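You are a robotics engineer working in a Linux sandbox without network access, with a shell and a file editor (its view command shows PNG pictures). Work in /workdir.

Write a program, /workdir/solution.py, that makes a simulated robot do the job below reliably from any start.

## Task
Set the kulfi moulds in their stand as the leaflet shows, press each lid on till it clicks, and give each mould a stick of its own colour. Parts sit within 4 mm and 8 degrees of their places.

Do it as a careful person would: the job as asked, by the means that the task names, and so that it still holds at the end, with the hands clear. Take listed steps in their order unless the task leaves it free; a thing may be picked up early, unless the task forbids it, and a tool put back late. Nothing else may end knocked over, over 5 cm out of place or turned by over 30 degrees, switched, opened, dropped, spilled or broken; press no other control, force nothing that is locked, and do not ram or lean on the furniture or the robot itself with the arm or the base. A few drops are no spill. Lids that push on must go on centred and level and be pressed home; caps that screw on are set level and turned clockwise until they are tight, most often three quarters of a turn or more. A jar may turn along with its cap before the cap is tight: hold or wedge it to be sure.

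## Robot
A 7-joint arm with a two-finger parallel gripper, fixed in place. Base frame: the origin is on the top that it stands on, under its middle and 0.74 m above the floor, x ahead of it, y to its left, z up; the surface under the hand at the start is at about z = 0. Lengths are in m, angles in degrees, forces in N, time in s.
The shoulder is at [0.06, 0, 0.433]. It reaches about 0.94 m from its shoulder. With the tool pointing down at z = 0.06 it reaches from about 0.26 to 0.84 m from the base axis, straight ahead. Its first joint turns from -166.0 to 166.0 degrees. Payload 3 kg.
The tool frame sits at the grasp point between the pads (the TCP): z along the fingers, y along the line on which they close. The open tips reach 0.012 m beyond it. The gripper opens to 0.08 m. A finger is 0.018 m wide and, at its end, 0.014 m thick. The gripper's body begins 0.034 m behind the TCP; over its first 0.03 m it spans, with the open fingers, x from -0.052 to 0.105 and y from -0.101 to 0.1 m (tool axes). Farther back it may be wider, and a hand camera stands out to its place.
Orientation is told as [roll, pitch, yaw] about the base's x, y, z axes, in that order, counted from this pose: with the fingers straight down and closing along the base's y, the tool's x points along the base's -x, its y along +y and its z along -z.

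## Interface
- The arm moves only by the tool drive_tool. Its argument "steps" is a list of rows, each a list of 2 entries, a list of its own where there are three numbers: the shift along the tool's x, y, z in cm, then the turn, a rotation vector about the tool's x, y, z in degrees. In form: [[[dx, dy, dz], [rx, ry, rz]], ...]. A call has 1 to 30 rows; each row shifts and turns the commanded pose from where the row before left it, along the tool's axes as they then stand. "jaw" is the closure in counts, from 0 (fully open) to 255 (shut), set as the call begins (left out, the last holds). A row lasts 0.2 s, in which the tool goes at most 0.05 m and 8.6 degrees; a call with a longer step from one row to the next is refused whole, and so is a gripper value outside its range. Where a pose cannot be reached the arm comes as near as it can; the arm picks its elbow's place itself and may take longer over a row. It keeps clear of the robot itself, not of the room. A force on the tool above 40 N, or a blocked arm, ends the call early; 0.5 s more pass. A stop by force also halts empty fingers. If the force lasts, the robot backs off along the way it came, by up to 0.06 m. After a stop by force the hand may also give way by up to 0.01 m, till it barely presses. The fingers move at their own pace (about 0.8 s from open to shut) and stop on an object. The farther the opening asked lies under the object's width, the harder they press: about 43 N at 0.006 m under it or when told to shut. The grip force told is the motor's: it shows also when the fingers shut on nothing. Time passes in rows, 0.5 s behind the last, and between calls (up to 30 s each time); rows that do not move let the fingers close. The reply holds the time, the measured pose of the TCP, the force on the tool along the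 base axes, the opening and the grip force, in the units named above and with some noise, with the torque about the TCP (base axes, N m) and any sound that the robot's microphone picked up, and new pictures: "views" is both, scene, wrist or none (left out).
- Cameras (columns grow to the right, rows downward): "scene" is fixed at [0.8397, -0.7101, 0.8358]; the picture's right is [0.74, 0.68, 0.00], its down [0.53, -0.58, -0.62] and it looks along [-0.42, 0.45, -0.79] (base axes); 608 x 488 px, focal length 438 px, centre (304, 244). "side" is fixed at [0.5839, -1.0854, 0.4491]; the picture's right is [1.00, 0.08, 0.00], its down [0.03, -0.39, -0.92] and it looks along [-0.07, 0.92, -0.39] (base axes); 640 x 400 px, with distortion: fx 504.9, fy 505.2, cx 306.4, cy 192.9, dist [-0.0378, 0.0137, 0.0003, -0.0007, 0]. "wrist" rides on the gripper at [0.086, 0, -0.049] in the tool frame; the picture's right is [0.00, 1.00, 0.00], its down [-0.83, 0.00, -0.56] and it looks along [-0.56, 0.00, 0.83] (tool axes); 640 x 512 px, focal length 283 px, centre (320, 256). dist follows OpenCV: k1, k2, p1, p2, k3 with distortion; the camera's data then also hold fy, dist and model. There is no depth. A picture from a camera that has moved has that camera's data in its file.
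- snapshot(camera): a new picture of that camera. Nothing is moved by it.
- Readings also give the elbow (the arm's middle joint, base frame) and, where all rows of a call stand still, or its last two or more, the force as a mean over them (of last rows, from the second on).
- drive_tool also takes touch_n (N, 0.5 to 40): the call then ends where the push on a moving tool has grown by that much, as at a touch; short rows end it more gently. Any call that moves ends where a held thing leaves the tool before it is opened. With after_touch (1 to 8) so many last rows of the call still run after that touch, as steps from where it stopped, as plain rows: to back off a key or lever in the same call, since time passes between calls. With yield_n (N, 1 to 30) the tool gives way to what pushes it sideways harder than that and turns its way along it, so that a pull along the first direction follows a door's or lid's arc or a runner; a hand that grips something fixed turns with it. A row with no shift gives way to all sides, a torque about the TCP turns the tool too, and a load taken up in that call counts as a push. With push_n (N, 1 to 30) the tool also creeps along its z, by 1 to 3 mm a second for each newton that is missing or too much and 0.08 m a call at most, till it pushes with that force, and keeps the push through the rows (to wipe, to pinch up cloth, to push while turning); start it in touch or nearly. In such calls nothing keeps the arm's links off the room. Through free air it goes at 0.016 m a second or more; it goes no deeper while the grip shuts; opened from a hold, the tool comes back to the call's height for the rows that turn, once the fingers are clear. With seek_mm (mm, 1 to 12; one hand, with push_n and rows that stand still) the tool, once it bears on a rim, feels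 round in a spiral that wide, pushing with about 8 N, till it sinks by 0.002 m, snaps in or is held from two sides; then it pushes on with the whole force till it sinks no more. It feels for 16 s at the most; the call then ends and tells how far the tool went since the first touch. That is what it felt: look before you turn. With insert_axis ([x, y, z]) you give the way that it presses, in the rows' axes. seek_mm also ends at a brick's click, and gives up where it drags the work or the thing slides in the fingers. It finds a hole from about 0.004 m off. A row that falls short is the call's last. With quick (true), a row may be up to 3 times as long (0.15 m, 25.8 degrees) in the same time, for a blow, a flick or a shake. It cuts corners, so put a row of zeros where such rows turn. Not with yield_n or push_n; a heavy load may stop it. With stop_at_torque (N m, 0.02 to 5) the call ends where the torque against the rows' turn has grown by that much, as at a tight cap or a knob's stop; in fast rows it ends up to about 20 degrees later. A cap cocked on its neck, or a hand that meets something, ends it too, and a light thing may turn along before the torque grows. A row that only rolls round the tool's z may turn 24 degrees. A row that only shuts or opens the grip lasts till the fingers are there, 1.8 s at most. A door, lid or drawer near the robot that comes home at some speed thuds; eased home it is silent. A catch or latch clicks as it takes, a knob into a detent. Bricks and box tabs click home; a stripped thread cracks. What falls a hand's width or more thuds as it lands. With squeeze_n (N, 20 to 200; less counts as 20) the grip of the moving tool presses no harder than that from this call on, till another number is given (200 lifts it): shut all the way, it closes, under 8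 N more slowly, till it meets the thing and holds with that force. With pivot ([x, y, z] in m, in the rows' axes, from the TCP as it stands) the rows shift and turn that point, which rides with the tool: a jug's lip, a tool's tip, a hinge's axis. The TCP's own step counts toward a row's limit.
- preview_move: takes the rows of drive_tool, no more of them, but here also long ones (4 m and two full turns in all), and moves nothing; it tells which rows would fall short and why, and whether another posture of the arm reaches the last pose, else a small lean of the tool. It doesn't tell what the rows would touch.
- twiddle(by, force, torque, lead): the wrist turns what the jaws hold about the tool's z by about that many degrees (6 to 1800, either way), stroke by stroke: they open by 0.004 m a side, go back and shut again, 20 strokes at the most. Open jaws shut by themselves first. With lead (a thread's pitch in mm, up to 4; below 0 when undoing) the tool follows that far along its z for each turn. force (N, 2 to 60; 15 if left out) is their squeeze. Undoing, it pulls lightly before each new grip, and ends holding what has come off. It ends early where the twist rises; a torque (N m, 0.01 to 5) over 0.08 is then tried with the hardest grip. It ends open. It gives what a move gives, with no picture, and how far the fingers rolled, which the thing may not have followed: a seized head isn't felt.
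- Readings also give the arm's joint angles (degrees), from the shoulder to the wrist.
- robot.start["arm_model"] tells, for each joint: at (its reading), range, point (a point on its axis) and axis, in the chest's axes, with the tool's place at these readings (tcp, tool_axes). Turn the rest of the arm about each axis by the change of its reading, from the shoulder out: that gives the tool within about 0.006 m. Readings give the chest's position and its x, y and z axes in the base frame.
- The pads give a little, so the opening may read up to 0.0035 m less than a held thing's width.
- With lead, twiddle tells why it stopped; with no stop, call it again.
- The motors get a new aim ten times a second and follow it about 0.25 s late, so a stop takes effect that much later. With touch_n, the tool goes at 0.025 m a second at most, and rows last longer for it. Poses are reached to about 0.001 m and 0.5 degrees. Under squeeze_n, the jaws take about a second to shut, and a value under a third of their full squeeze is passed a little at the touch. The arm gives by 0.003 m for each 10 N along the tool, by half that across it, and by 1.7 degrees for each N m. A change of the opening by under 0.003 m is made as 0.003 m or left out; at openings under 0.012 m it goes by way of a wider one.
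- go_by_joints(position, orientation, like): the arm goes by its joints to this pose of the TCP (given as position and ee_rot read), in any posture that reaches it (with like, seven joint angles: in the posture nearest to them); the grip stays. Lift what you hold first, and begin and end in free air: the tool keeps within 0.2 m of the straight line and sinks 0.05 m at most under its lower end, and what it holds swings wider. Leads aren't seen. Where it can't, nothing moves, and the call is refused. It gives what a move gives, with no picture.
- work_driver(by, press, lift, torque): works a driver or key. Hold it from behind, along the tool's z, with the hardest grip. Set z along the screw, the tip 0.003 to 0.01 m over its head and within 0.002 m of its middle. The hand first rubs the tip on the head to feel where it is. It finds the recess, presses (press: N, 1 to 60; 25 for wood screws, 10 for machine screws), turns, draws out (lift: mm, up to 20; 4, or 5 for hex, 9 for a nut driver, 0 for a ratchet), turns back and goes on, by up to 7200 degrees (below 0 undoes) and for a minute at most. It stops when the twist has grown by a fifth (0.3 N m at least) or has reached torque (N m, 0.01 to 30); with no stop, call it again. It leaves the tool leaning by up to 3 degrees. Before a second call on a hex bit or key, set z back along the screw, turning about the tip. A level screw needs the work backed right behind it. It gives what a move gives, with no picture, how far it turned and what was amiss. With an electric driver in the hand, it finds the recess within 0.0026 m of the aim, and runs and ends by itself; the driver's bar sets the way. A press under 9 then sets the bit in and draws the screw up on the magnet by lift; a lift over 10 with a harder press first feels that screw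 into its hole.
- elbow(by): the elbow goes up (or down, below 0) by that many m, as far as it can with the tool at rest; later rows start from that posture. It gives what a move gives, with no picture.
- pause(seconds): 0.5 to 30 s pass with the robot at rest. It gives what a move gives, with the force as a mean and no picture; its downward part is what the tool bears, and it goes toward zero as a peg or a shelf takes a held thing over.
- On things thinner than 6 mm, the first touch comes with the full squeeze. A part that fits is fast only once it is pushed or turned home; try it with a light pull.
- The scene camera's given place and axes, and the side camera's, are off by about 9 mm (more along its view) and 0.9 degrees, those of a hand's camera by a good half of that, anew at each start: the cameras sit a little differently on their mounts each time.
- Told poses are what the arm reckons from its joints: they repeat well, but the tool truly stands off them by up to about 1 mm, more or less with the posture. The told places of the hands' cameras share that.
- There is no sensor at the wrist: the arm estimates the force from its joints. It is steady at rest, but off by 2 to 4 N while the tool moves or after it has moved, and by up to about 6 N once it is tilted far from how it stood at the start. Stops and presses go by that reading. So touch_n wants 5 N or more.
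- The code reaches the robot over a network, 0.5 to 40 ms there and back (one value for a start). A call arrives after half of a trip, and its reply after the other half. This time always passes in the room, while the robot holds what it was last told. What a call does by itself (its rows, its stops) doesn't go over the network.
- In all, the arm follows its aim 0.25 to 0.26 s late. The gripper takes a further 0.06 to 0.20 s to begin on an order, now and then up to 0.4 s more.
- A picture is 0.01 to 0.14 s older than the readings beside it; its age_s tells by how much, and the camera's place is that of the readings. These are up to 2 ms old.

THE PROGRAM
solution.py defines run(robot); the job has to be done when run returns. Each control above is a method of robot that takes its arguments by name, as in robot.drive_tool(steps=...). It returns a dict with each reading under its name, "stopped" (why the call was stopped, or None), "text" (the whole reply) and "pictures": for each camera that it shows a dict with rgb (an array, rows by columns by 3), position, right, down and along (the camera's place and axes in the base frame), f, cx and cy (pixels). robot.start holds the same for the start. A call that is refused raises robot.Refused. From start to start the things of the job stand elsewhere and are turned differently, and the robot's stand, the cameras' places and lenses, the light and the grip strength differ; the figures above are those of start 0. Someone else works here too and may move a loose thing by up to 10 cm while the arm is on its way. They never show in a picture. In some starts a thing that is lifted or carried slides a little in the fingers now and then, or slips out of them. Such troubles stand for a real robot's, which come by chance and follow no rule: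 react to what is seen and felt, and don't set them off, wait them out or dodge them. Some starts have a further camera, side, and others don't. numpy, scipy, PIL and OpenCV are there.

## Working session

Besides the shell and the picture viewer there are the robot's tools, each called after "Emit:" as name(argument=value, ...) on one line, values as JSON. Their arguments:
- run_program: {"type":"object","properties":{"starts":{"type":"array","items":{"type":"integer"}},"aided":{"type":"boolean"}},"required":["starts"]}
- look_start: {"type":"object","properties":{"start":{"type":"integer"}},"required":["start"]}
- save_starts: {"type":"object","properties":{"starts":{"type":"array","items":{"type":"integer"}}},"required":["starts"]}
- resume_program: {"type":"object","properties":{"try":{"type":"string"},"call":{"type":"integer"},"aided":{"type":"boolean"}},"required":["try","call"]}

Start 0 reads:
time_s: 0.0
position: [0.3986, -0.3543, 0.2522]
ee_rot: [0.0, 0.1, 0.1]
force: [0.0, 0.0, 0.0]
ft_torque: [0.0, 0.0, 0.0]
width: 0.0799
grasp_force: 0.0
joint angles: [-45.1, 7.5, -1.2, 139.3, 0.2, 33.2, -46.5]
elbow: [0.146, -0.0879, 0.736]
chest position: [-0.0001, 0.0, 0.433]
chest axes: [[1.0, 0.0, 0.0], [0.0, 1.0, 0.0], [0.0, 0.0, 1.0]]
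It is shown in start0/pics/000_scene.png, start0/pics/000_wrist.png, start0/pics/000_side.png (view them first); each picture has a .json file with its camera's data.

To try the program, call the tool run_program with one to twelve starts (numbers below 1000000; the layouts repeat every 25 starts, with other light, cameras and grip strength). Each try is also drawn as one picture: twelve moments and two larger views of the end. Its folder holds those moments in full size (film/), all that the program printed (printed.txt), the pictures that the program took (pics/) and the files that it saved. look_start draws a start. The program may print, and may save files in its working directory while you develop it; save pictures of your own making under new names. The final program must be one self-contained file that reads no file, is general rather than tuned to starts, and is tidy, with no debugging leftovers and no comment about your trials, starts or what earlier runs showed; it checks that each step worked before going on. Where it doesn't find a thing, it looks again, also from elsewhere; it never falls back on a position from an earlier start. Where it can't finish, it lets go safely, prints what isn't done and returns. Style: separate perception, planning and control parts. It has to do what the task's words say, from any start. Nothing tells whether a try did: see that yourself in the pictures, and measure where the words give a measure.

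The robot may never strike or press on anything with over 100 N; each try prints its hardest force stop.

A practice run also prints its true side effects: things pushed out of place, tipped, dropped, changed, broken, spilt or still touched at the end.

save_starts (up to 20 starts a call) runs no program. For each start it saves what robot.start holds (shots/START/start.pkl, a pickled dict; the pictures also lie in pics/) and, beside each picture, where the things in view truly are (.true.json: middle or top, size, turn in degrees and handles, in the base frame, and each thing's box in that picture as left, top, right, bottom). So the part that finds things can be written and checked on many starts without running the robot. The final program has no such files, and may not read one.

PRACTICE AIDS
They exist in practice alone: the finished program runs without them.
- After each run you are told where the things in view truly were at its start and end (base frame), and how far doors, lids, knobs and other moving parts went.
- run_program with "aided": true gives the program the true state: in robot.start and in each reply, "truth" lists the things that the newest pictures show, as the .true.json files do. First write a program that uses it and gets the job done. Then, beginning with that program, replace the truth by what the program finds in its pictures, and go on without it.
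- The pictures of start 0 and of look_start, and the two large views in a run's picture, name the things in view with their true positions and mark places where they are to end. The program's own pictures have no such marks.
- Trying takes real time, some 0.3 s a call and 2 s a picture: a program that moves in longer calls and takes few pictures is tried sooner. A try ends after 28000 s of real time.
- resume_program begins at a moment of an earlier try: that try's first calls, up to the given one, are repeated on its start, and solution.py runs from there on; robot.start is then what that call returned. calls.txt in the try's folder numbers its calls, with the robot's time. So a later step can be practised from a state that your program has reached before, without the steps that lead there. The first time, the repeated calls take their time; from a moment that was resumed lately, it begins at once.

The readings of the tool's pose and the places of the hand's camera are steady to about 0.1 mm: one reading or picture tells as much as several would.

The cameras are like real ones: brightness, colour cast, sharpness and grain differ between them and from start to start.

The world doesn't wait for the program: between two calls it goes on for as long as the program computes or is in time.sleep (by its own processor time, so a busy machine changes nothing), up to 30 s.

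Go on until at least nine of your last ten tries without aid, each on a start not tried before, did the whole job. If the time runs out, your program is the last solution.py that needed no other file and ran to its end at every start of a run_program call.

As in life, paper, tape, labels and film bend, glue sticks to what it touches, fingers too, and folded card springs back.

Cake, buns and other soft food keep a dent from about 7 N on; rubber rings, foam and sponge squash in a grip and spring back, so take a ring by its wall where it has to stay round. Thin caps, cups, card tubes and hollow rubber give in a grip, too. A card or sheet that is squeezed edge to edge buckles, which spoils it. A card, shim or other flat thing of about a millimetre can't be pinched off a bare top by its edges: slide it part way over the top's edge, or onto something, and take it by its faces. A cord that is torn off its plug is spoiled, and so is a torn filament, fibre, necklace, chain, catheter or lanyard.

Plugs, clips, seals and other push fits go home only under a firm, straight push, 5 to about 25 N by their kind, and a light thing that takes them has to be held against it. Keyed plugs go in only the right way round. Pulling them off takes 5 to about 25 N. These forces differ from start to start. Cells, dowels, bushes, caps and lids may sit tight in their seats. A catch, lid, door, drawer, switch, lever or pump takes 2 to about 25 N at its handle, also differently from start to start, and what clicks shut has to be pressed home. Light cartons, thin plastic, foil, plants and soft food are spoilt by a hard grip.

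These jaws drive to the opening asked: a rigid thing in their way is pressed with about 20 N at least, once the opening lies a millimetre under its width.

```bash
cd /workdir; ls -laR . | head -50; cat start0/pics/*.json; nproc; python3 -c "import cv2, scipy, numpy, sys; print(cv2.__version__, scipy.__version__, numpy.__version__, sys.version)"
```

```text
.:
total 16
drwxr-xr-x  4 agent agent 4096 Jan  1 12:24 .
drwxr-xr-x 22 root  root  4096 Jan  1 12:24 ..
drwxr-xr-x  2 agent agent 4096 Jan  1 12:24 pics
drwxr-xr-x  3 agent agent 4096 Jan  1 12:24 start0

./pics:
total 8
drwxr-xr-x 2 agent agent 4096 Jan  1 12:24 .
drwxr-xr-x 4 agent agent 4096 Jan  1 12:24 ..

./start0:
total 12
drwxr-xr-x 3 agent agent 4096 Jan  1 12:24 .
drwxr-xr-x 4 agent agent 4096 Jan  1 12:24 ..
drwxr-xr-x 2 agent agent 4096 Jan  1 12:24 pics

./start0/pics:
total 1212
drwxr-xr-x 2 agent agent   4096 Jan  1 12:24 .
drwxr-xr-x 3 agent agent   4096 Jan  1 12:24 ..
-rw-r--r-- 1 agent agent    197 Jan  1  1970 000_scene.json
-rw-r--r-- 1 agent agent 371925 Jan  1  1970 000_scene.png
-rw-r--r-- 1 agent agent    275 Jan  1  1970 000_side.json
-rw-r--r-- 1 agent agent 373303 Jan  1  1970 000_side.png
-rw-r--r-- 1 agent agent    197 Jan  1  1970 000_wrist.json
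-rw-r--r-- 1 agent agent 470825 Jan  1  1970 000_wrist.png
{"position": [0.8397, -0.7101, 0.8358], "right": [0.736, 0.6769, 0.0], "down": [0.5332, -0.5798, -0.6161], "along": [-0.4171, 0.4535, -0.7877], "f": 438.4, "cx": 304.0, "cy": 244.0, "age_s": 0.035}{"position": [0.5839, -1.0854, 0.4491], "right": [0.9969, 0.0787, 0.0], "down": [0.0308, -0.39, -0.9203], "along": [-0.0724, 0.9174, -0.3913], "f": 504.9, "cx": 306.4, "cy": 192.9, "fy": 505.2, "dist": [-0.0378, 0.0137, 0.0003, -0.0007, 0], "model": "radial", "age_s": 0.042}{"position": [0.3129, -0.3555, 0.3013], "right": [-0.0021, 1.0, -0.0009], "down": [0.8277, 0.0022, 0.5613], "along": [0.5613, 0.0004, -0.8277], "f": 283.1, "cx": 320.0, "cy": 256.0, "age_s": 0.026}2
4.12.0 1.16.1 2.3.5 3.13.15 (main, Aug  5 2026, 12:25:43) [GCC 15.3.0]
```

View /workdir/start0/pics/000_scene.png

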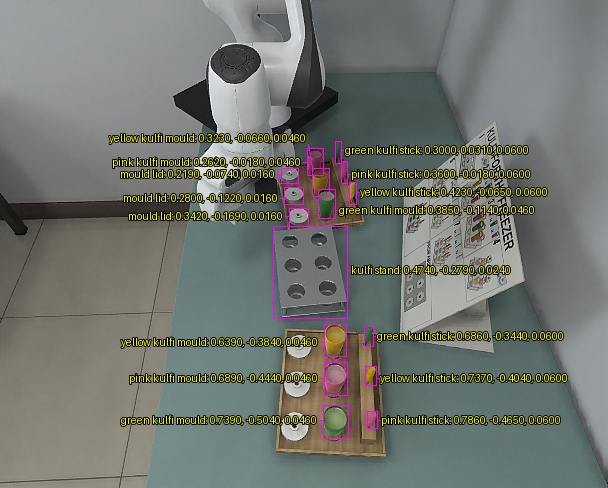

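View /workdir/start0/pics/000_wrist.png

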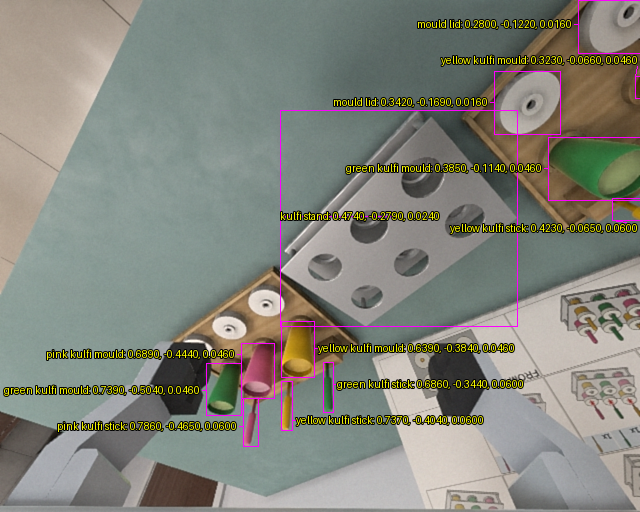

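View /workdir/start0/pics/000_side.png

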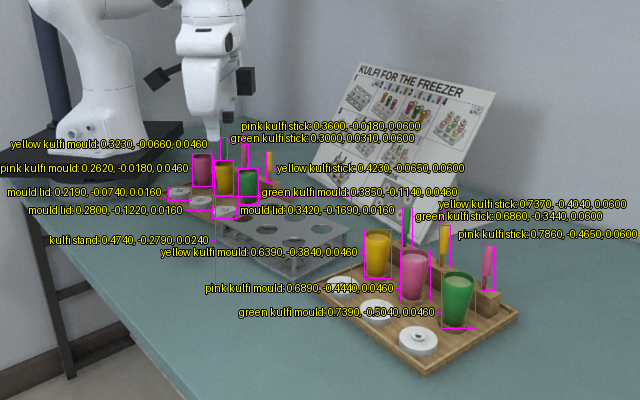

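Emit:
save_starts(starts=[0,1,2,3,4,5,6,7,8,9,10,11,12,13,14,15,16,17,18,19])

```text
shots/0: start.pkl, pics/000_scene.true.json, pics/000_wrist.true.json, pics/000_side.true.json
shots/1: start.pkl, pics/000_scene.true.json, pics/000_wrist.true.json, pics/000_side.true.json
shots/2: start.pkl, pics/000_scene.true.json, pics/000_wrist.true.json, pics/000_side.true.json
shots/3: start.pkl, pics/000_scene.true.json, pics/000_wrist.true.json, pics/000_side.true.json
shots/4: start.pkl, pics/000_scene.true.json, pics/000_wrist.true.json, pics/000_side.true.json
shots/5: start.pkl, pics/000_scene.true.json, pics/000_wrist.true.json, pics/000_side.true.json
shots/6: start.pkl, pics/000_scene.true.json, pics/000_wrist.true.json, pics/000_side.true.json
shots/7: start.pkl, pics/000_scene.true.json, pics/000_wrist.true.json, pics/000_side.true.json
shots/8: start.pkl, pics/000_scene.true.json, pics/000_wrist.true.json, pics/000_side.true.json
shots/9: start.pkl, pics/000_scene.true.json, pics/000_wrist.true.json, pics/000_side.true.json
shots/10: start.pkl, pics/000_scene.true.json, pics/000_wrist.true.json, pics/000_side.true.json
shots/11: start.pkl, pics/000_scene.true.json, pics/000_wrist.true.json, pics/000_side.true.json
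shots/12: start.pkl, pics/000_scene.true.json, pics/000_wrist.true.json, pics/000_side.true.json
shots/13: start.pkl, pics/000_scene.true.json, pics/000_wrist.true.json, pics/000_side.true.json
shots/14: start.pkl, pics/000_scene.true.json, pics/000_wrist.true.json, pics/000_side.true.json
shots/15: start.pkl, pics/000_scene.true.json, pics/000_wrist.true.json, pics/000_side.true.json
shots/16: start.pkl, pics/000_scene.true.json, pics/000_wrist.true.json, pics/000_side.true.json
shots/17: start.pkl, pics/000_scene.true.json, pics/000_wrist.true.json, pics/000_side.true.json
shots/18: start.pkl, pics/000_scene.true.json, pics/000_wrist.true.json, pics/000_side.true.json
shots/19: start.pkl, pics/000_scene.true.json, pics/000_wrist.true.json, pics/000_side.true.json
```

Emit:
look_start(start=1)

```text
time_s: 0.0
position: [0.4241, 0.2356, 0.3572]
ee_rot: [0.0, 0.0, 0.0]
force: [0.0, 0.0, 0.0]
ft_torque: [0.0, 0.0, 0.0]
width: 0.08
grasp_force: 0.0
joint angles: [31.2, -13.8, 1.8, 145.7, 0.6, 48.0, 32.5]
elbow: [0.0629, 0.005, 0.76]
chest position: [0.0001, 0.0001, 0.4331]
chest axes: [[1.0, -0.0002, 0.0], [0.0002, 1.0, 0.0], [0.0, 0.0, 1.0]]
pictures: runs/002_start1/pics/000_scene.png, runs/002_start1/pics/000_wrist.png, runs/002_start1/pics/000_side.png
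```

```bash
cd /workdir; ls shots/0 shots/0/pics; cat shots/0/pics/000_scene.true.json; echo; python3 -c "
import pickle
d=pickle.load(open('shots/0/start.pkl','rb'))
for k,v in d.items():
    if k=='pictures':
        for c,p in v.items(): print(c,{a:(b if a!='rgb' else b.shape) for a,b in p.items()})
    else: print(k,repr(v))
"
```

```text
shots/0:
pics
start.pkl

shots/0/pics:
000_scene.json
000_scene.png
000_scene.true.json
000_side.json
000_side.png
000_side.true.json
000_wrist.json
000_wrist.png
000_wrist.true.json
{"time_s": 0.0, "things": [{"name": "kulfi stand", "centre": [0.474, -0.279, 0.024], "size": [0.21, 0.14, 0.048], "yaw": -41.0, "tilt": 0, "foot_top_z": [0.0, 0.048], "box": [273, 226, 347, 318]}, {"name": "yellow kulfi mould", "centre": [0.323, -0.066, 0.046], "size": [0.042, 0.042, 0.075], "yaw": -38.0, "tilt": 0, "foot_top_z": [0.008, 0.083], "box": [312, 168, 329, 196]}, {"name": "yellow kulfi stick", "centre": [0.423, -0.065, 0.06], "size": [0.012, 0.012, 0.104], "yaw": -38.0, "tilt": 1, "foot_top_z": [0.008, 0.112], "box": [349, 182, 356, 204]}, {"name": "green kulfi mould", "centre": [0.385, -0.114, 0.046], "size": [0.042, 0.042, 0.075], "yaw": -38.0, "tilt": 0, "foot_top_z": [0.008, 0.083], "box": [318, 189, 335, 218]}, {"name": "green kulfi stick", "centre": [0.3, 0.031, 0.06], "size": [0.012, 0.012, 0.104], "yaw": -38.0, "tilt": 1, "foot_top_z": [0.008, 0.112], "box": [335, 141, 341, 163]}, {"name": "pink kulfi mould", "centre": [0.262, -0.018, 0.046], "size": [0.042, 0.042, 0.075], "yaw": -38.0, "tilt": 0, "foot_top_z": [0.008, 0.083], "box": [307, 148, 323, 175]}, {"name": "pink kulfi stick", "centre": [0.36, -0.018, 0.06], "size": [0.012, 0.012, 0.104], "yaw": -38.0, "tilt": 0, "foot_top_z": [0.008, 0.112], "box": [341, 161, 347, 183]}, {"name":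 "pink kulfi mould", "centre": [0.689, -0.444, 0.046], "size": [0.042, 0.042, 0.075], "yaw": -50.0, "tilt": 0, "foot_top_z": [0.008, 0.083], "box": [324, 362, 347, 395]}, {"name": "pink kulfi stick", "centre": [0.786, -0.465, 0.06], "size": [0.012, 0.012, 0.104], "yaw": -50.0, "tilt": 0, "foot_top_z": [0.008, 0.112], "box": [367, 411, 377, 428]}, {"name": "green kulfi mould", "centre": [0.739, -0.504, 0.046], "size": [0.042, 0.042, 0.075], "yaw": -50.0, "tilt": 0, "foot_top_z": [0.008, 0.083], "box": [323, 405, 348, 438]}, {"name": "green kulfi stick", "centre": [0.686, -0.344, 0.06], "size": [0.012, 0.012, 0.104], "yaw": -50.0, "tilt": 1, "foot_top_z": [0.008, 0.112], "box": [364, 326, 373, 346]}, {"name": "yellow kulfi mould", "centre": [0.639, -0.384, 0.046], "size": [0.042, 0.042, 0.075], "yaw": -50.0, "tilt": 0, "foot_top_z": [0.008, 0.083], "box": [324, 324, 346, 356]}, {"name": "yellow kulfi stick", "centre": [0.737, -0.404, 0.06], "size": [0.012, 0.012, 0.104], "yaw": -50.0, "tilt": 1, "foot_top_z": [0.008, 0.112], "box": [365, 366, 376, 385]}, {"name": "mould lid", "centre": [0.219, -0.074, 0.016], "size": [0.049, 0.049, 0.016], "yaw": -38.0, "tilt": 0, "foot_top_z": [0.008, 0.024], "box": [281, 168, 298, 183]}, {"name": "mould lid", "centre": [0.28, -0.122, 0.016], "size": [0.049, 0.049, 0.016], "yaw": -38.0, "tilt": 0, "foot_top_z": [0.008, 0.024], "box": [284, 187, 303, 204]}, {"name": "mould lid", "centre": [0.342, -0.169, 0.016], "size": [0.049, 0.049, 0.016], "yaw": -38.0, "tilt": 0, "foot_top_z": [0.008, 0.024], "box": [289, 208, 308, 226]}]}
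stopped None
text 'time_s: 0.0\nposition: [0.3986, -0.3543, 0.2522]\nee_rot: [0.0, 0.1, 0.1]\nforce: [0.0, 0.0, 0.0]\nft_torque: [0.0, 0.0, 0.0]\nwidth: 0.0799\ngrasp_force: 0.0\njoint angles: [-45.1, 7.5, -1.2, 139.3, 0.2, 33.2, -46.5]\nelbow: [0.146, -0.0879, 0.736]\nchest position: [-0.0001, 0.0, 0.433]\nchest axes: [[1.0, 0.0, 0.0], [0.0, 1.0, 0.0], [0.0, 0.0, 1.0]]'
time_s 0.0
position [0.3986, -0.3543, 0.2522]
ee_rot [0.0, 0.1, 0.1]
force [0.0, 0.0, 0.0]
ft_torque [0.0, 0.0, 0.0]
width 0.0799
grasp_force 0.0
joint angles [-45.1, 7.5, -1.2, 139.3, 0.2, 33.2, -46.5]
elbow [0.146, -0.0879, 0.736]
chest position [-0.0001, 0.0, 0.433]
chest axes [[1.0, 0.0, 0.0], [0.0, 1.0, 0.0], [0.0, 0.0, 1.0]]
scene {'position': array([ 0.8397, -0.7101,  0.8358]), 'right': array([0.736 , 0.6769, 0.    ]), 'down': array([ 0.5332, -0.5798, -0.6161]), 'along': array([-0.4171,  0.4535, -0.7877]), 'f': 438.4, 'cx': 304.0, 'cy': 244.0, 'age_s': 0.035, 'rgb': (488, 608, 3)}
wrist {'position': array([ 0.3129, -0.3555,  0.3013]), 'right': array([-2.1e-03,  1.0e+00, -9.0e-04]), 'down': array([0.8277, 0.0022, 0.5613]), 'along': array([ 5.613e-01,  4.000e-04, -8.277e-01]), 'f': 283.1, 'cx': 320.0, 'cy': 256.0, 'age_s': 0.026, 'rgb': (512, 640, 3)}
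side {'position': array([ 0.5839, -1.0854,  0.4491]), 'right': array([0.9969, 0.0787, 0.    ]), 'down': array([ 0.0308, -0.39  , -0.9203]), 'along': array([-0.0724,  0.9174, -0.3913]), 'f': 504.9, 'cx': 306.4, 'cy': 192.9, 'fy': 505.2, 'dist': array([-0.0378,  0.0137,  0.0003, -0.0007,  0.    ]), 'model': 'radial', 'age_s': 0.042, 'rgb': (400, 640, 3)}
arm_model {'at': [-45.08, 7.51, -1.2, 139.33, 0.16, 33.22, -46.51], 'range': [[-164.0, 164.0], [-99.0, 99.0], [-164.0, 164.0], [6.0, 174.0], [-164.0, 164.0], [-33.0, 179.0], [-209.0, 119.0]], 'point': [[0.06, 0.0, 0.0], [0.06, 0.0, 0.0], [0.0891, -0.0292, 0.3133], [0.1457, -0.0883, 0.3026], [0.3381, -0.2906, 0.0263], [0.3381, -0.2906, 0.0263], [0.3986, -0.3543, -0.0808]], 'axis': [[0.0, 0.0, 1.0], [0.7081, 0.7062, 0.0], [0.0922, -0.0925, 0.9914], [0.7226, 0.6913, -0.0027], [0.3766, -0.3969, -0.8371], [0.7242, 0.6896, -0.0012], [-0.0015, -0.0002, -1.0]], 'slides': [False, False, False, False, False, False, False], 'tcp': [0.3985, -0.3543, -0.1808], 'tool_axes': [[-1.0, -0.002, 0.0015], [-0.002, 1.0, -0.0002], [-0.0015, -0.0002, -1.0]]}
```

View /workdir/runs/002_start1/pics/000_scene.png

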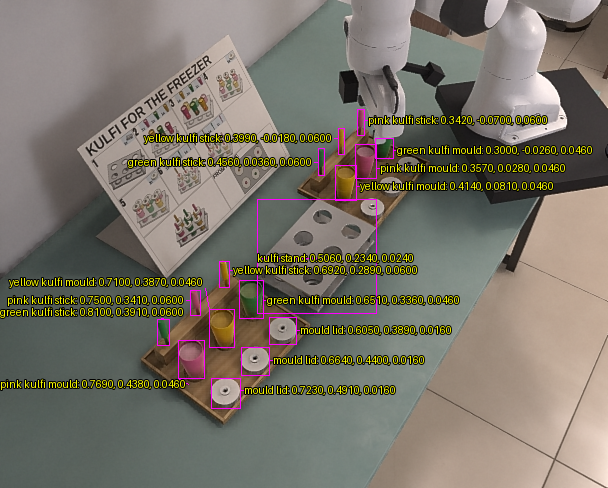

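View /workdir/runs/002_start1/pics/000_wrist.png

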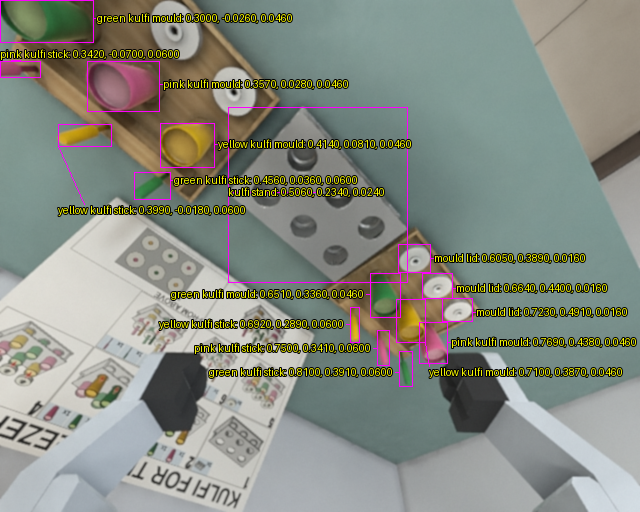

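Emit:
save_starts(starts=[20,21,22,23,24,25,26,27,28,29,30,31,32,33,34,35,36,37,38,39])

```text
shots/20: start.pkl, pics/000_scene.true.json, pics/000_wrist.true.json, pics/000_side.true.json
shots/21: start.pkl, pics/000_scene.true.json, pics/000_wrist.true.json, pics/000_side.true.json
shots/22: start.pkl, pics/000_scene.true.json, pics/000_wrist.true.json, pics/000_side.true.json
shots/23: start.pkl, pics/000_scene.true.json, pics/000_wrist.true.json, pics/000_side.true.json
shots/24: start.pkl, pics/000_scene.true.json, pics/000_wrist.true.json, pics/000_side.true.json
shots/25: start.pkl, pics/000_scene.true.json, pics/000_wrist.true.json, pics/000_side.true.json
shots/26: start.pkl, pics/000_scene.true.json, pics/000_wrist.true.json, pics/000_side.true.json
shots/27: start.pkl, pics/000_scene.true.json, pics/000_wrist.true.json, pics/000_side.true.json
shots/28: start.pkl, pics/000_scene.true.json, pics/000_wrist.true.json, pics/000_side.true.json
shots/29: start.pkl, pics/000_scene.true.json, pics/000_wrist.true.json, pics/000_side.true.json
shots/30: start.pkl, pics/000_scene.true.json, pics/000_wrist.true.json, pics/000_side.true.json
shots/31: start.pkl, pics/000_scene.true.json, pics/000_wrist.true.json, pics/000_side.true.json
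shots/32: start.pkl, pics/000_scene.true.json, pics/000_wrist.true.json, pics/000_side.true.json
shots/33: start.pkl, pics/000_scene.true.json, pics/000_wrist.true.json, pics/000_side.true.json
shots/34: start.pkl, pics/000_scene.true.json, pics/000_wrist.true.json, pics/000_side.true.json
shots/35: start.pkl, pics/000_scene.true.json, pics/000_wrist.true.json, pics/000_side.true.json
shots/36: start.pkl, pics/000_scene.true.json, pics/000_wrist.true.json, pics/000_side.true.json
shots/37: start.pkl, pics/000_scene.true.json, pics/000_wrist.true.json, pics/000_side.true.json
shots/38: start.pkl, pics/000_scene.true.json, pics/000_wrist.true.json, pics/000_side.true.json
shots/39: start.pkl, pics/000_scene.true.json, pics/000_wrist.true.json, pics/000_side.true.json
```

```bash
cd /workdir; mkdir -p dev view; cat > dev/mont.py <<'E'
import pickle, cv2, numpy as np, sys
def mont(ims, cols, name, sc=1.0):
    ims=[cv2.resize(i,None,fx=sc,fy=sc,interpolation=cv2.INTER_AREA if sc<1 else cv2.INTER_CUBIC) for i in ims]
    h=max(i.shape[0] for i in ims); w=max(i.shape[1] for i in ims)
    rows=(len(ims)+cols-1)//cols
    M=np.zeros((rows*h,cols*w,3),np.uint8)
    for k,i in enumerate(ims):
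        M[k//cols*h:k//cols*h+i.shape[0],k%cols*w:k%cols*w+i.shape[1]]=i
    cv2.imwrite(name,M[...,::-1])
if __name__=='__main__':
    for a,rng in enumerate([range(0,12),range(12,25)]):
        ims=[]
        for s in rng:
            d=pickle.load(open(f'shots/{s}/start.pkl','rb'))
            im=d['pictures']['scene']['rgb'].copy()
            cv2.putText(im,str(s),(10,40),0,1.2,(255,255,0),2); ims.append(im)
        mont(ims,4,f'view/scenes{a}.png',0.8)
E
python3 dev/mont.py
```

```text
(no output)
```

View /workdir/view/scenes0.png

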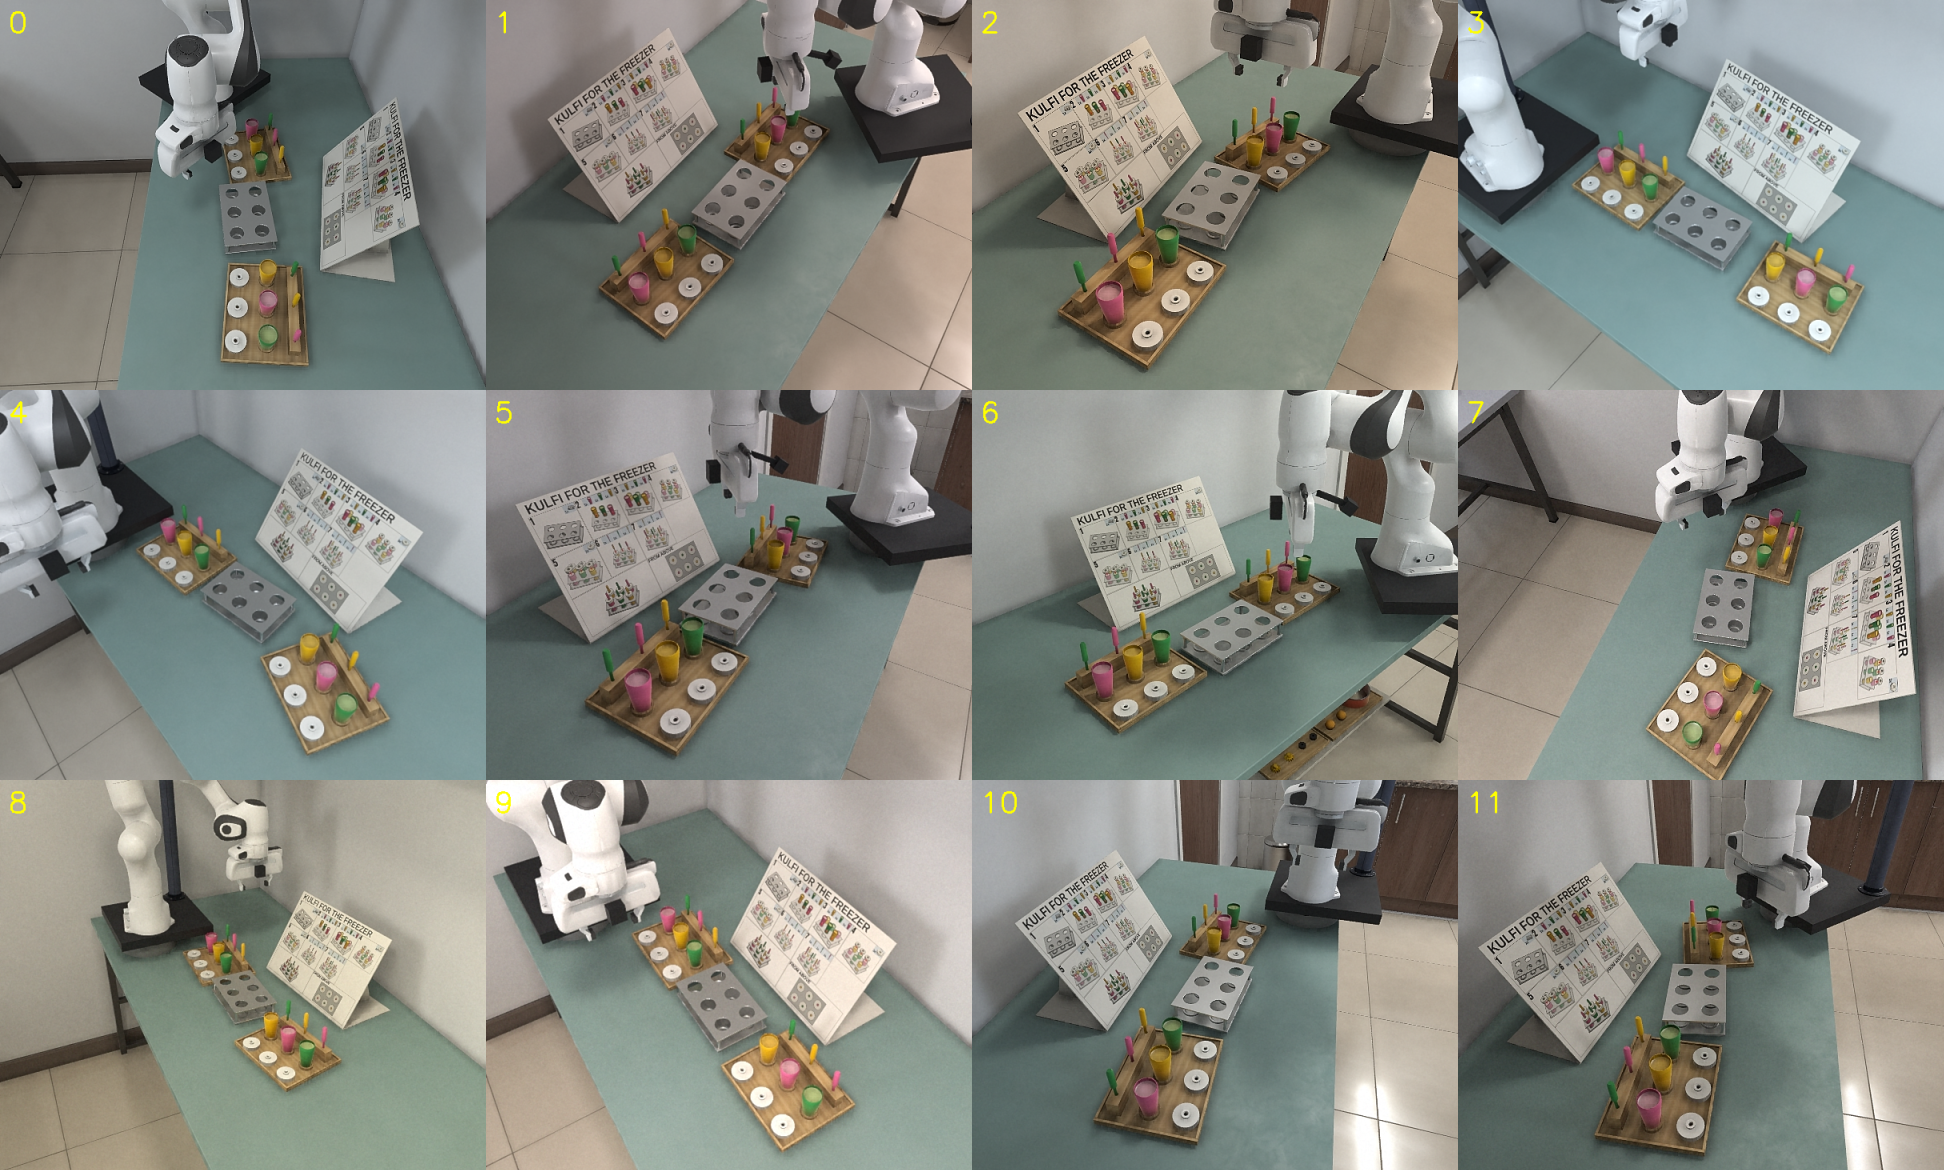

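View /workdir/view/scenes1.png

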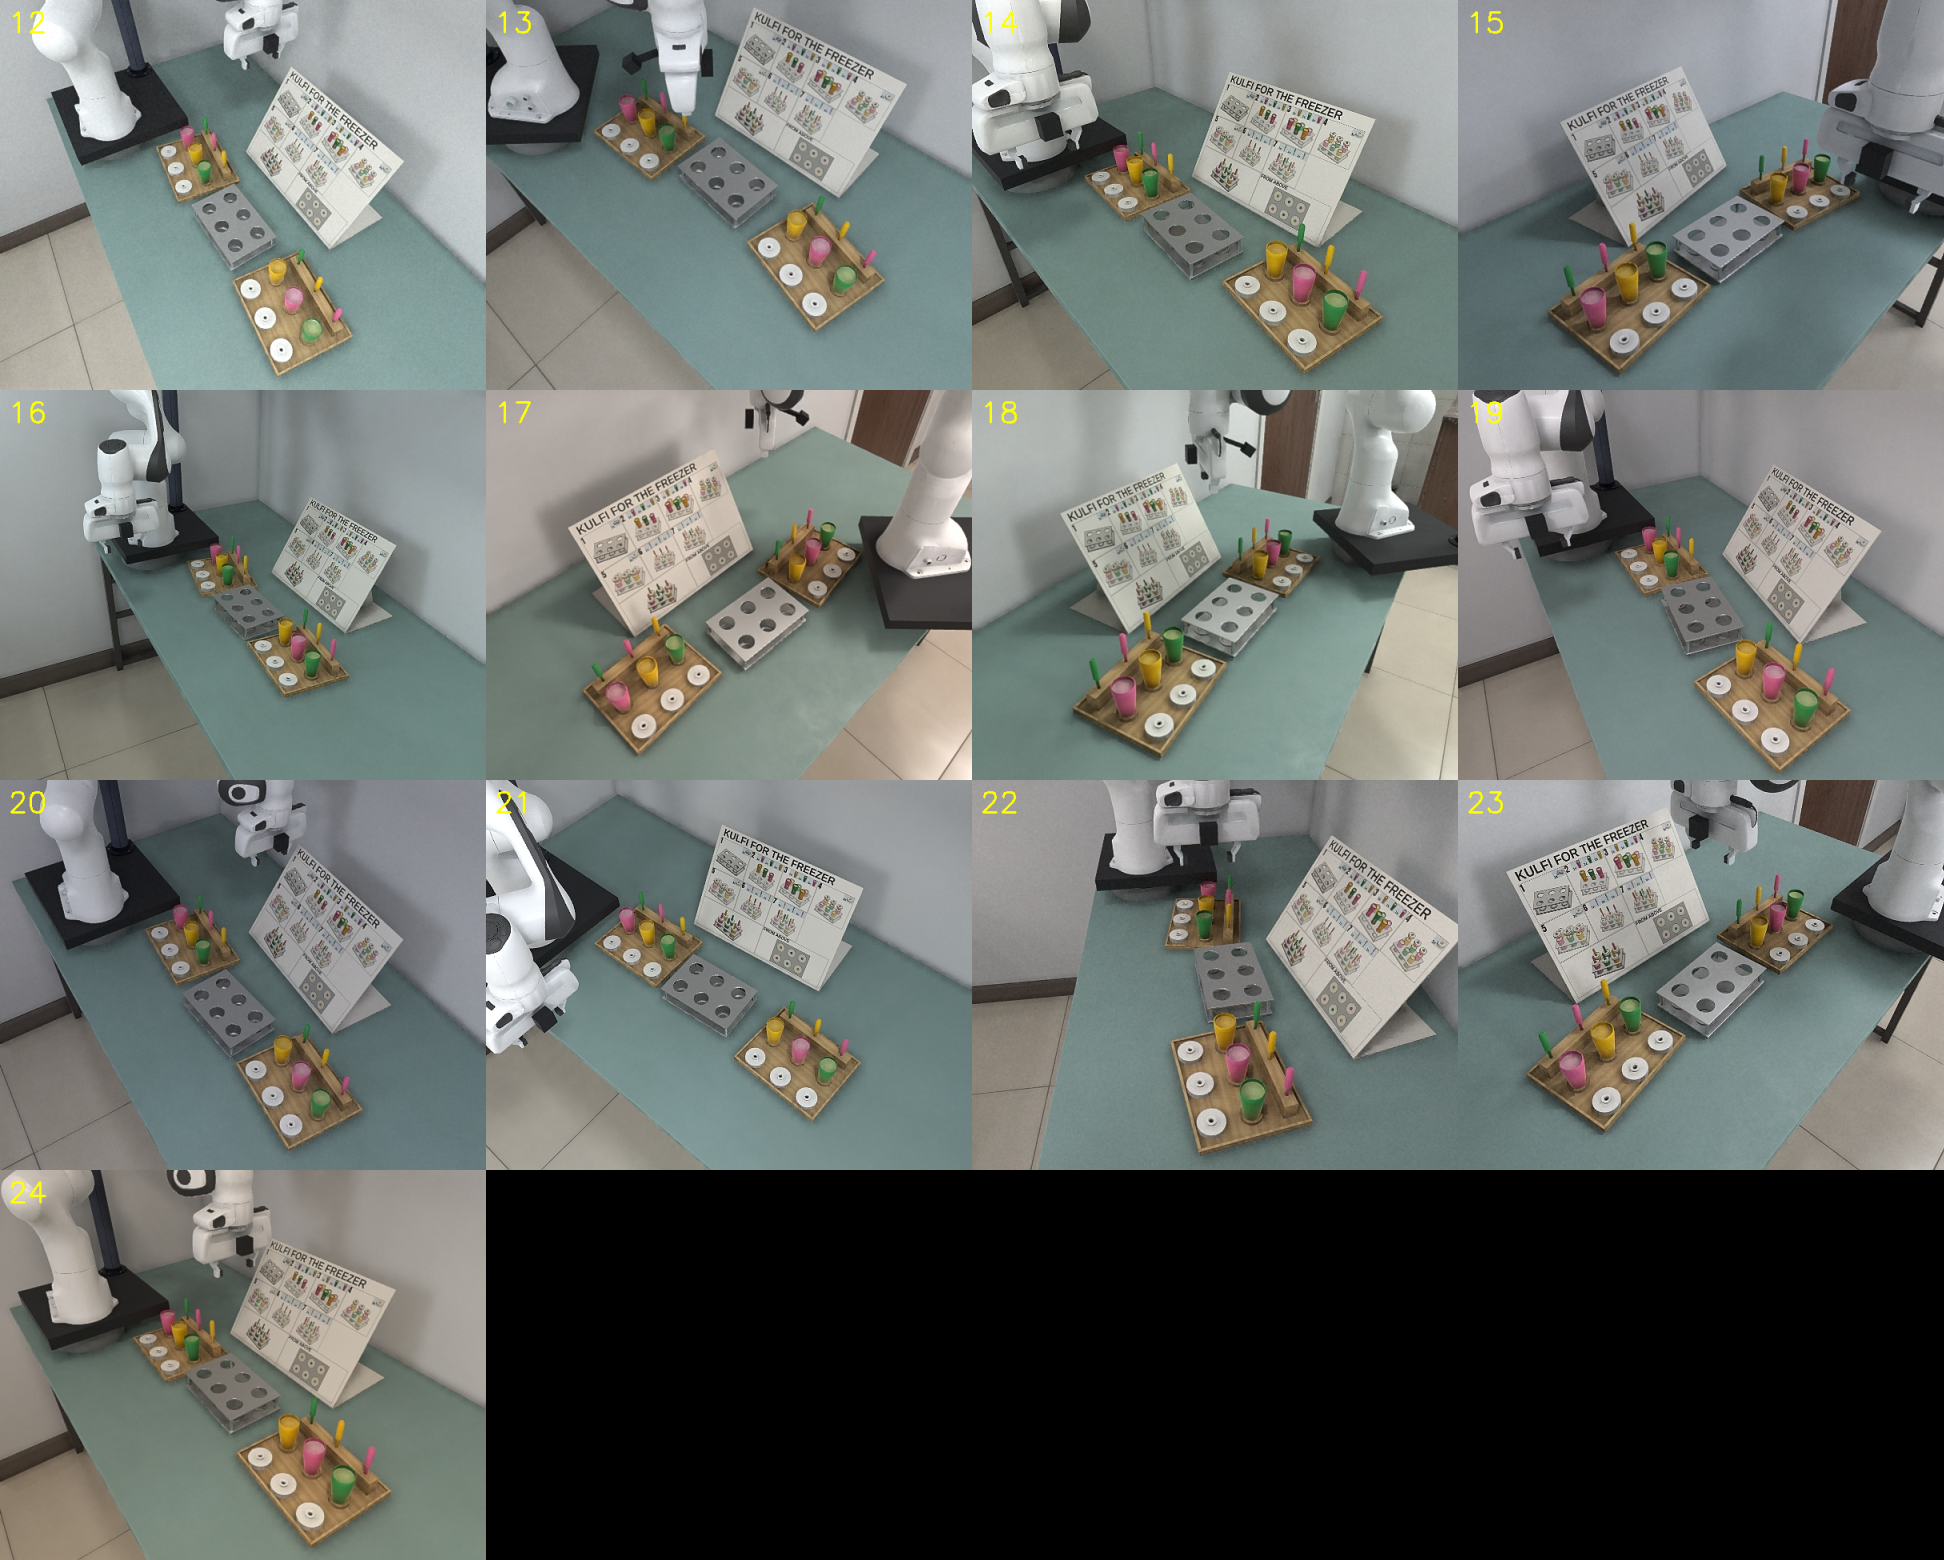

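```bash
cd /workdir; cat > dev/truth.py <<'E'
import json, glob, pickle, numpy as np
def things(s):
    out=[]
    for f in sorted(glob.glob(f'/workdir/shots/{s}/pics/*.true.json')):
        for t in json.load(open(f))['things']:
            if not any(o['name']==t['name'] and np.linalg.norm(np.subtract(o['centre'],t['centre']))<.004 for o in out): out.append(t)
    return out
def start(s): return pickle.load(open(f'/workdir/shots/{s}/start.pkl','rb'))
if __name__=='__main__':
    names=set()
    for s in range(40):
        T=things(s); d=start(s)
        names|={(t['name'],tuple(t['size'])) for t in T}
        st=[t for t in T if t['name']=='kulfi stand'][0]
        r=[np.hypot(*t['centre'][:2]) for t in T]
        print(s,len(T),st['centre'],st['yaw'],sorted({t['yaw'] for t in T if 'mould' in t['name']}),'r %.3f %.3f'%(min(r),max(r)),d['position'],d['ee_rot'],d['chest position'],list(d['pictures']),d['pictures']['wrist']['f'])
    for n in sorted(names): print(n)
E
python3 dev/truth.py; python3 - <<'E'
import sys; sys.path.insert(0,'/workdir/dev')
from truth import *; from mont import mont
ims=[start(s)['pictures']['wrist']['rgb'] for s in range(12)]
mont(ims,4,'/workdir/view/wrists.png',0.75)
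E
```

```text
0 16 [0.474, -0.279, 0.024] -41.0 [-50.0, -38.0] r 0.231 0.913 [0.3986, -0.3543, 0.2522] [0.0, 0.1, 0.1] [-0.0001, 0.0, 0.433] ['scene', 'wrist', 'side'] 283.1
1 16 [0.506, 0.234, 0.024] -136.0 [-139.0, -137.0] r 0.301 0.899 [0.4241, 0.2356, 0.3572] [0.0, 0.0, 0.0] [0.0001, 0.0001, 0.4331] ['scene', 'wrist', 'side'] 283.1
2 16 [0.529, -0.242, 0.024] -172.0 [-180.0, 171.0] r 0.287 0.910 [0.4281, -0.2019, 0.2906] [0.0, 0.0, 0.0] [0.0001, 0.0, 0.4329] ['scene', 'wrist', 'side'] 283.1
3 16 [0.523, 0.186, 0.024] 4.0 [0.0, 4.0] r 0.227 0.923 [0.2673, 0.3414, 0.3567] [0.0, 0.0, -0.1] [-0.0, -0.0, 0.4331] ['scene', 'wrist', 'side'] 283.1
4 16 [0.523, 0.196, 0.024] 9.0 [-18.0, 4.0] r 0.213 0.930 [0.4497, -0.1829, 0.3134] [-0.1, 0.0, -0.1] [-0.0001, -0.0, 0.433] ['scene', 'wrist', 'side'] 283.1
5 16 [0.532, 0.203, 0.024] -133.0 [-135.0, -127.0] r 0.291 0.887 [0.5192, 0.1695, 0.251] [0.0, 0.0, -0.1] [0.0001, -0.0, 0.4328] ['scene', 'wrist', 'side'] 283.1
6 16 [0.499, 0.249, 0.024] -133.0 [-135.0, -133.0] r 0.307 0.904 [0.3777, 0.3523, 0.3295] [0.0, 0.0, 0.0] [0.0, 0.0001, 0.4329] ['scene', 'wrist', 'side'] 283.1
7 16 [0.462, -0.28, 0.024] -37.0 [-62.0, -47.0] r 0.222 0.915 [0.3784, -0.304, 0.2985] [0.0, 0.0, 0.0] [0.0001, 0.0002, 0.4331] ['scene', 'wrist', 'side'] 283.1
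8 16 [0.52, 0.169, 0.024] -2.0 [-3.0, 11.0] r 0.220 0.903 [0.2438, 0.34, 0.275] [0.0, 0.0, -0.1] [0.0, -0.0001, 0.4332] ['scene', 'wrist', 'side'] 283.1
9 16 [0.539, 0.185, 0.024] 0.0 [0.0, 1.0] r 0.254 0.917 [0.4844, -0.0211, 0.3495] [0.0, 0.0, 0.0] [-0.0, 0.0001, 0.433] ['scene', 'wrist', 'side'] 283.1
10 16 [0.525, -0.191, 0.024] 175.0 [-177.0, 172.0] r 0.287 0.916 [0.4245, 0.0059, 0.3469] [0.0, 0.0, -0.1] [0.0001, -0.0, 0.4331] ['scene', 'wrist', 'side'] 283.1
11 16 [0.526, 0.219, 0.024] -126.0 [-132.0, -120.0] r 0.305 0.909 [0.4373, 0.3223, 0.2802] [0.0, 0.0, -0.1] [-0.0001, 0.0001, 0.4329] ['scene', 'wrist', 'side'] 283.1
12 16 [0.523, 0.168, 0.024] 3.0 [-6.0, -5.0] r 0.214 0.900 [0.2697, 0.4029, 0.3123] [0.0, 0.0, 0.0] [-0.0, 0.0, 0.4329] ['scene', 'wrist', 'side'] 283.1
13 16 [0.508, -0.233, 0.024] -50.0 [-59.0, -45.0] r 0.206 0.925 [0.4323, -0.2201, 0.3046] [0.0, 0.0, 0.0] [-0.0001, 0.0, 0.433] ['scene', 'wrist', 'side'] 283.1
14 16 [0.53, 0.138, 0.024] -5.0 [-8.0, -4.0] r 0.204 0.928 [0.4347, -0.095, 0.2828] [0.0, 0.0, 0.0] [-0.0, -0.0, 0.4329] ['scene', 'wrist', 'side'] 283.1
15 16 [0.517, -0.219, 0.024] -180.0 [-174.0, 171.0] r 0.270 0.908 [0.5434, 0.0779, 0.2992] [0.1, 0.0, 0.1] [-0.0001, 0.0, 0.4331] ['scene', 'wrist', 'side'] 283.1
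16 16 [0.522, 0.141, 0.024] 3.0 [-10.0, -3.0] r 0.205 0.886 [0.4214, -0.1954, 0.2834] [0.0, 0.0, 0.0] [-0.0001, 0.0, 0.433] ['scene', 'wrist', 'side'] 283.1
17 16 [0.434, 0.173, 0.024] -137.0 [-132.0, -127.0] r 0.258 0.843 [0.4195, -0.243, 0.2556] [0.0, 0.1, 0.0] [-0.0, 0.0, 0.4328] ['scene', 'wrist', 'side'] 283.1
18 16 [0.518, 0.236, 0.024] -137.0 [-137.0, -132.0] r 0.281 0.921 [0.5336, 0.0629, 0.2916] [0.0, 0.0, 0.0] [0.0001, -0.0, 0.4329] ['scene', 'wrist', 'side'] 283.1
19 16 [0.523, 0.165, 0.024] -9.0 [-1.0, 9.0] r 0.207 0.901 [0.4315, -0.1391, 0.2542] [0.0, 0.0, 0.0] [-0.0, -0.0002, 0.433] ['scene', 'wrist', 'side'] 283.1
20 16 [0.526, 0.145, 0.024] 5.0 [-5.0, -4.0] r 0.213 0.899 [0.3007, 0.418, 0.2629] [0.0, 0.0, 0.0] [-0.0, -0.0001, 0.4329] ['scene', 'wrist', 'side'] 283.1
21 16 [0.524, 0.168, 0.024] 4.0 [-3.0, 1.0] r 0.232 0.918 [0.4324, -0.2207, 0.2765] [0.0, -0.1, 0.0] [-0.0002, -0.0002, 0.433] ['scene', 'wrist', 'side'] 283.1
22 16 [0.534, 0.2, 0.024] 3.0 [-10.0, 9.0] r 0.209 0.894 [0.4657, 0.1617, 0.2937] [0.0, 0.0, 0.0] [0.0001, -0.0001, 0.4331] ['scene', 'wrist', 'side'] 283.1
23 16 [0.52, -0.197, 0.024] -177.0 [-172.0, 179.0] r 0.277 0.917 [0.4025, -0.3106, 0.266] [0.0, 0.0, 0.0] [0.0, -0.0, 0.4331] ['scene', 'wrist', 'side'] 283.1
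24 16 [0.517, 0.179, 0.024] -2.0 [-4.0] r 0.213 0.914 [0.3898, 0.2884, 0.2698] [0.0, 0.0, 0.0] [0.0, -0.0001, 0.4332] ['scene', 'wrist', 'side'] 283.1
25 16 [0.474, -0.279, 0.024] -41.0 [-50.0, -38.0] r 0.231 0.913 [0.4687, -0.124, 0.3453] [0.0, -0.1, 0.1] [-0.0003, -0.0001, 0.4332] ['scene', 'wrist', 'side'] 283.1
26 16 [0.506, 0.234, 0.024] -136.0 [-139.0, -137.0] r 0.301 0.899 [0.298, 0.3538, 0.3101] [0.0, 0.0, 0.0] [0.0, -0.0, 0.4329] ['scene', 'wrist', 'side'] 283.1
27 16 [0.529, -0.242, 0.024] -172.0 [-180.0, 171.0] r 0.287 0.910 [0.2803, -0.4139, 0.341] [-0.1, 0.0, 0.1] [0.0, -0.0001, 0.433] ['scene', 'wrist', 'side'] 283.1
28 16 [0.523, 0.186, 0.024] 4.0 [0.0, 4.0] r 0.227 0.923 [0.528, -0.0165, 0.3294] [0.0, 0.1, -0.1] [-0.0001, -0.0002, 0.4331] ['scene', 'wrist', 'side'] 283.1
29 16 [0.523, 0.196, 0.024] 9.0 [-18.0, 4.0] r 0.213 0.930 [0.2757, 0.3884, 0.3259] [0.1, 0.0, -0.1] [0.0001, 0.0, 0.4329] ['scene', 'wrist', 'side'] 283.1
30 16 [0.532, 0.203, 0.024] -133.0 [-135.0, -127.0] r 0.291 0.887 [0.4508, -0.179, 0.2858] [0.0, 0.0, 0.0] [-0.0, 0.0002, 0.433] ['scene', 'wrist', 'side'] 283.1
31 16 [0.499, 0.249, 0.024] -133.0 [-135.0, -133.0] r 0.307 0.904 [0.4248, 0.3228, 0.2781] [0.0, 0.0, -0.1] [-0.0001, -0.0002, 0.4329] ['scene', 'wrist', 'side'] 283.1
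32 16 [0.462, -0.28, 0.024] -37.0 [-62.0, -47.0] r 0.222 0.915 [0.4359, -0.2129, 0.3452] [0.0, 0.1, -0.1] [0.0001, 0.0, 0.433] ['scene', 'wrist', 'side'] 283.1
33 16 [0.52, 0.169, 0.024] -2.0 [-3.0, 11.0] r 0.220 0.903 [0.4824, 0.0513, 0.2859] [0.0, 0.0, 0.0] [0.0001, 0.0001, 0.4329] ['scene', 'wrist', 'side'] 283.1
34 16 [0.539, 0.184, 0.024] 0.0 [0.0, 1.0] r 0.254 0.917 [0.5097, 0.0003, 0.3161] [0.0, 0.0, -0.1] [-0.0, 0.0001, 0.433] ['scene', 'wrist', 'side'] 283.1
35 16 [0.525, -0.191, 0.024] 175.0 [-177.0, 172.0] r 0.287 0.916 [0.306, -0.3653, 0.2865] [0.0, 0.0, 0.0] [0.0, -0.0001, 0.4329] ['scene', 'wrist', 'side'] 283.1
36 16 [0.526, 0.219, 0.024] -126.0 [-132.0, -120.0] r 0.305 0.909 [0.4675, 0.3089, 0.3304] [0.0, -0.1, 0.0] [-0.0001, 0.0001, 0.4331] ['scene', 'wrist', 'side'] 283.1
37 16 [0.523, 0.168, 0.024] 3.0 [-6.0, -5.0] r 0.214 0.900 [0.4618, -0.1484, 0.3086] [0.0, 0.0, -0.1] [-0.0001, 0.0002, 0.4332] ['scene', 'wrist', 'side'] 283.1
38 16 [0.508, -0.233, 0.024] -50.0 [-59.0, -45.0] r 0.206 0.925 [0.3469, -0.3422, 0.2963] [0.0, 0.0, 0.0] [0.0001, -0.0, 0.433] ['scene', 'wrist', 'side'] 283.1
39 16 [0.53, 0.138, 0.024] -5.0 [-8.0, -4.0] r 0.204 0.928 [0.2084, 0.3363, 0.3384] [0.0, 0.0, -0.1] [0.0001, 0.0002, 0.4328] ['scene', 'wrist', 'side'] 283.1
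('green kulfi mould', (0.042, 0.042, 0.075))
('green kulfi stick', (0.012, 0.012, 0.104))
('kulfi stand', (0.21, 0.14, 0.048))
('mould lid', (0.049, 0.049, 0.016))
('pink kulfi mould', (0.042, 0.042, 0.075))
('pink kulfi stick', (0.012, 0.012, 0.104))
('yellow kulfi mould', (0.042, 0.042, 0.075))
('yellow kulfi stick', (0.012, 0.012, 0.104))
```

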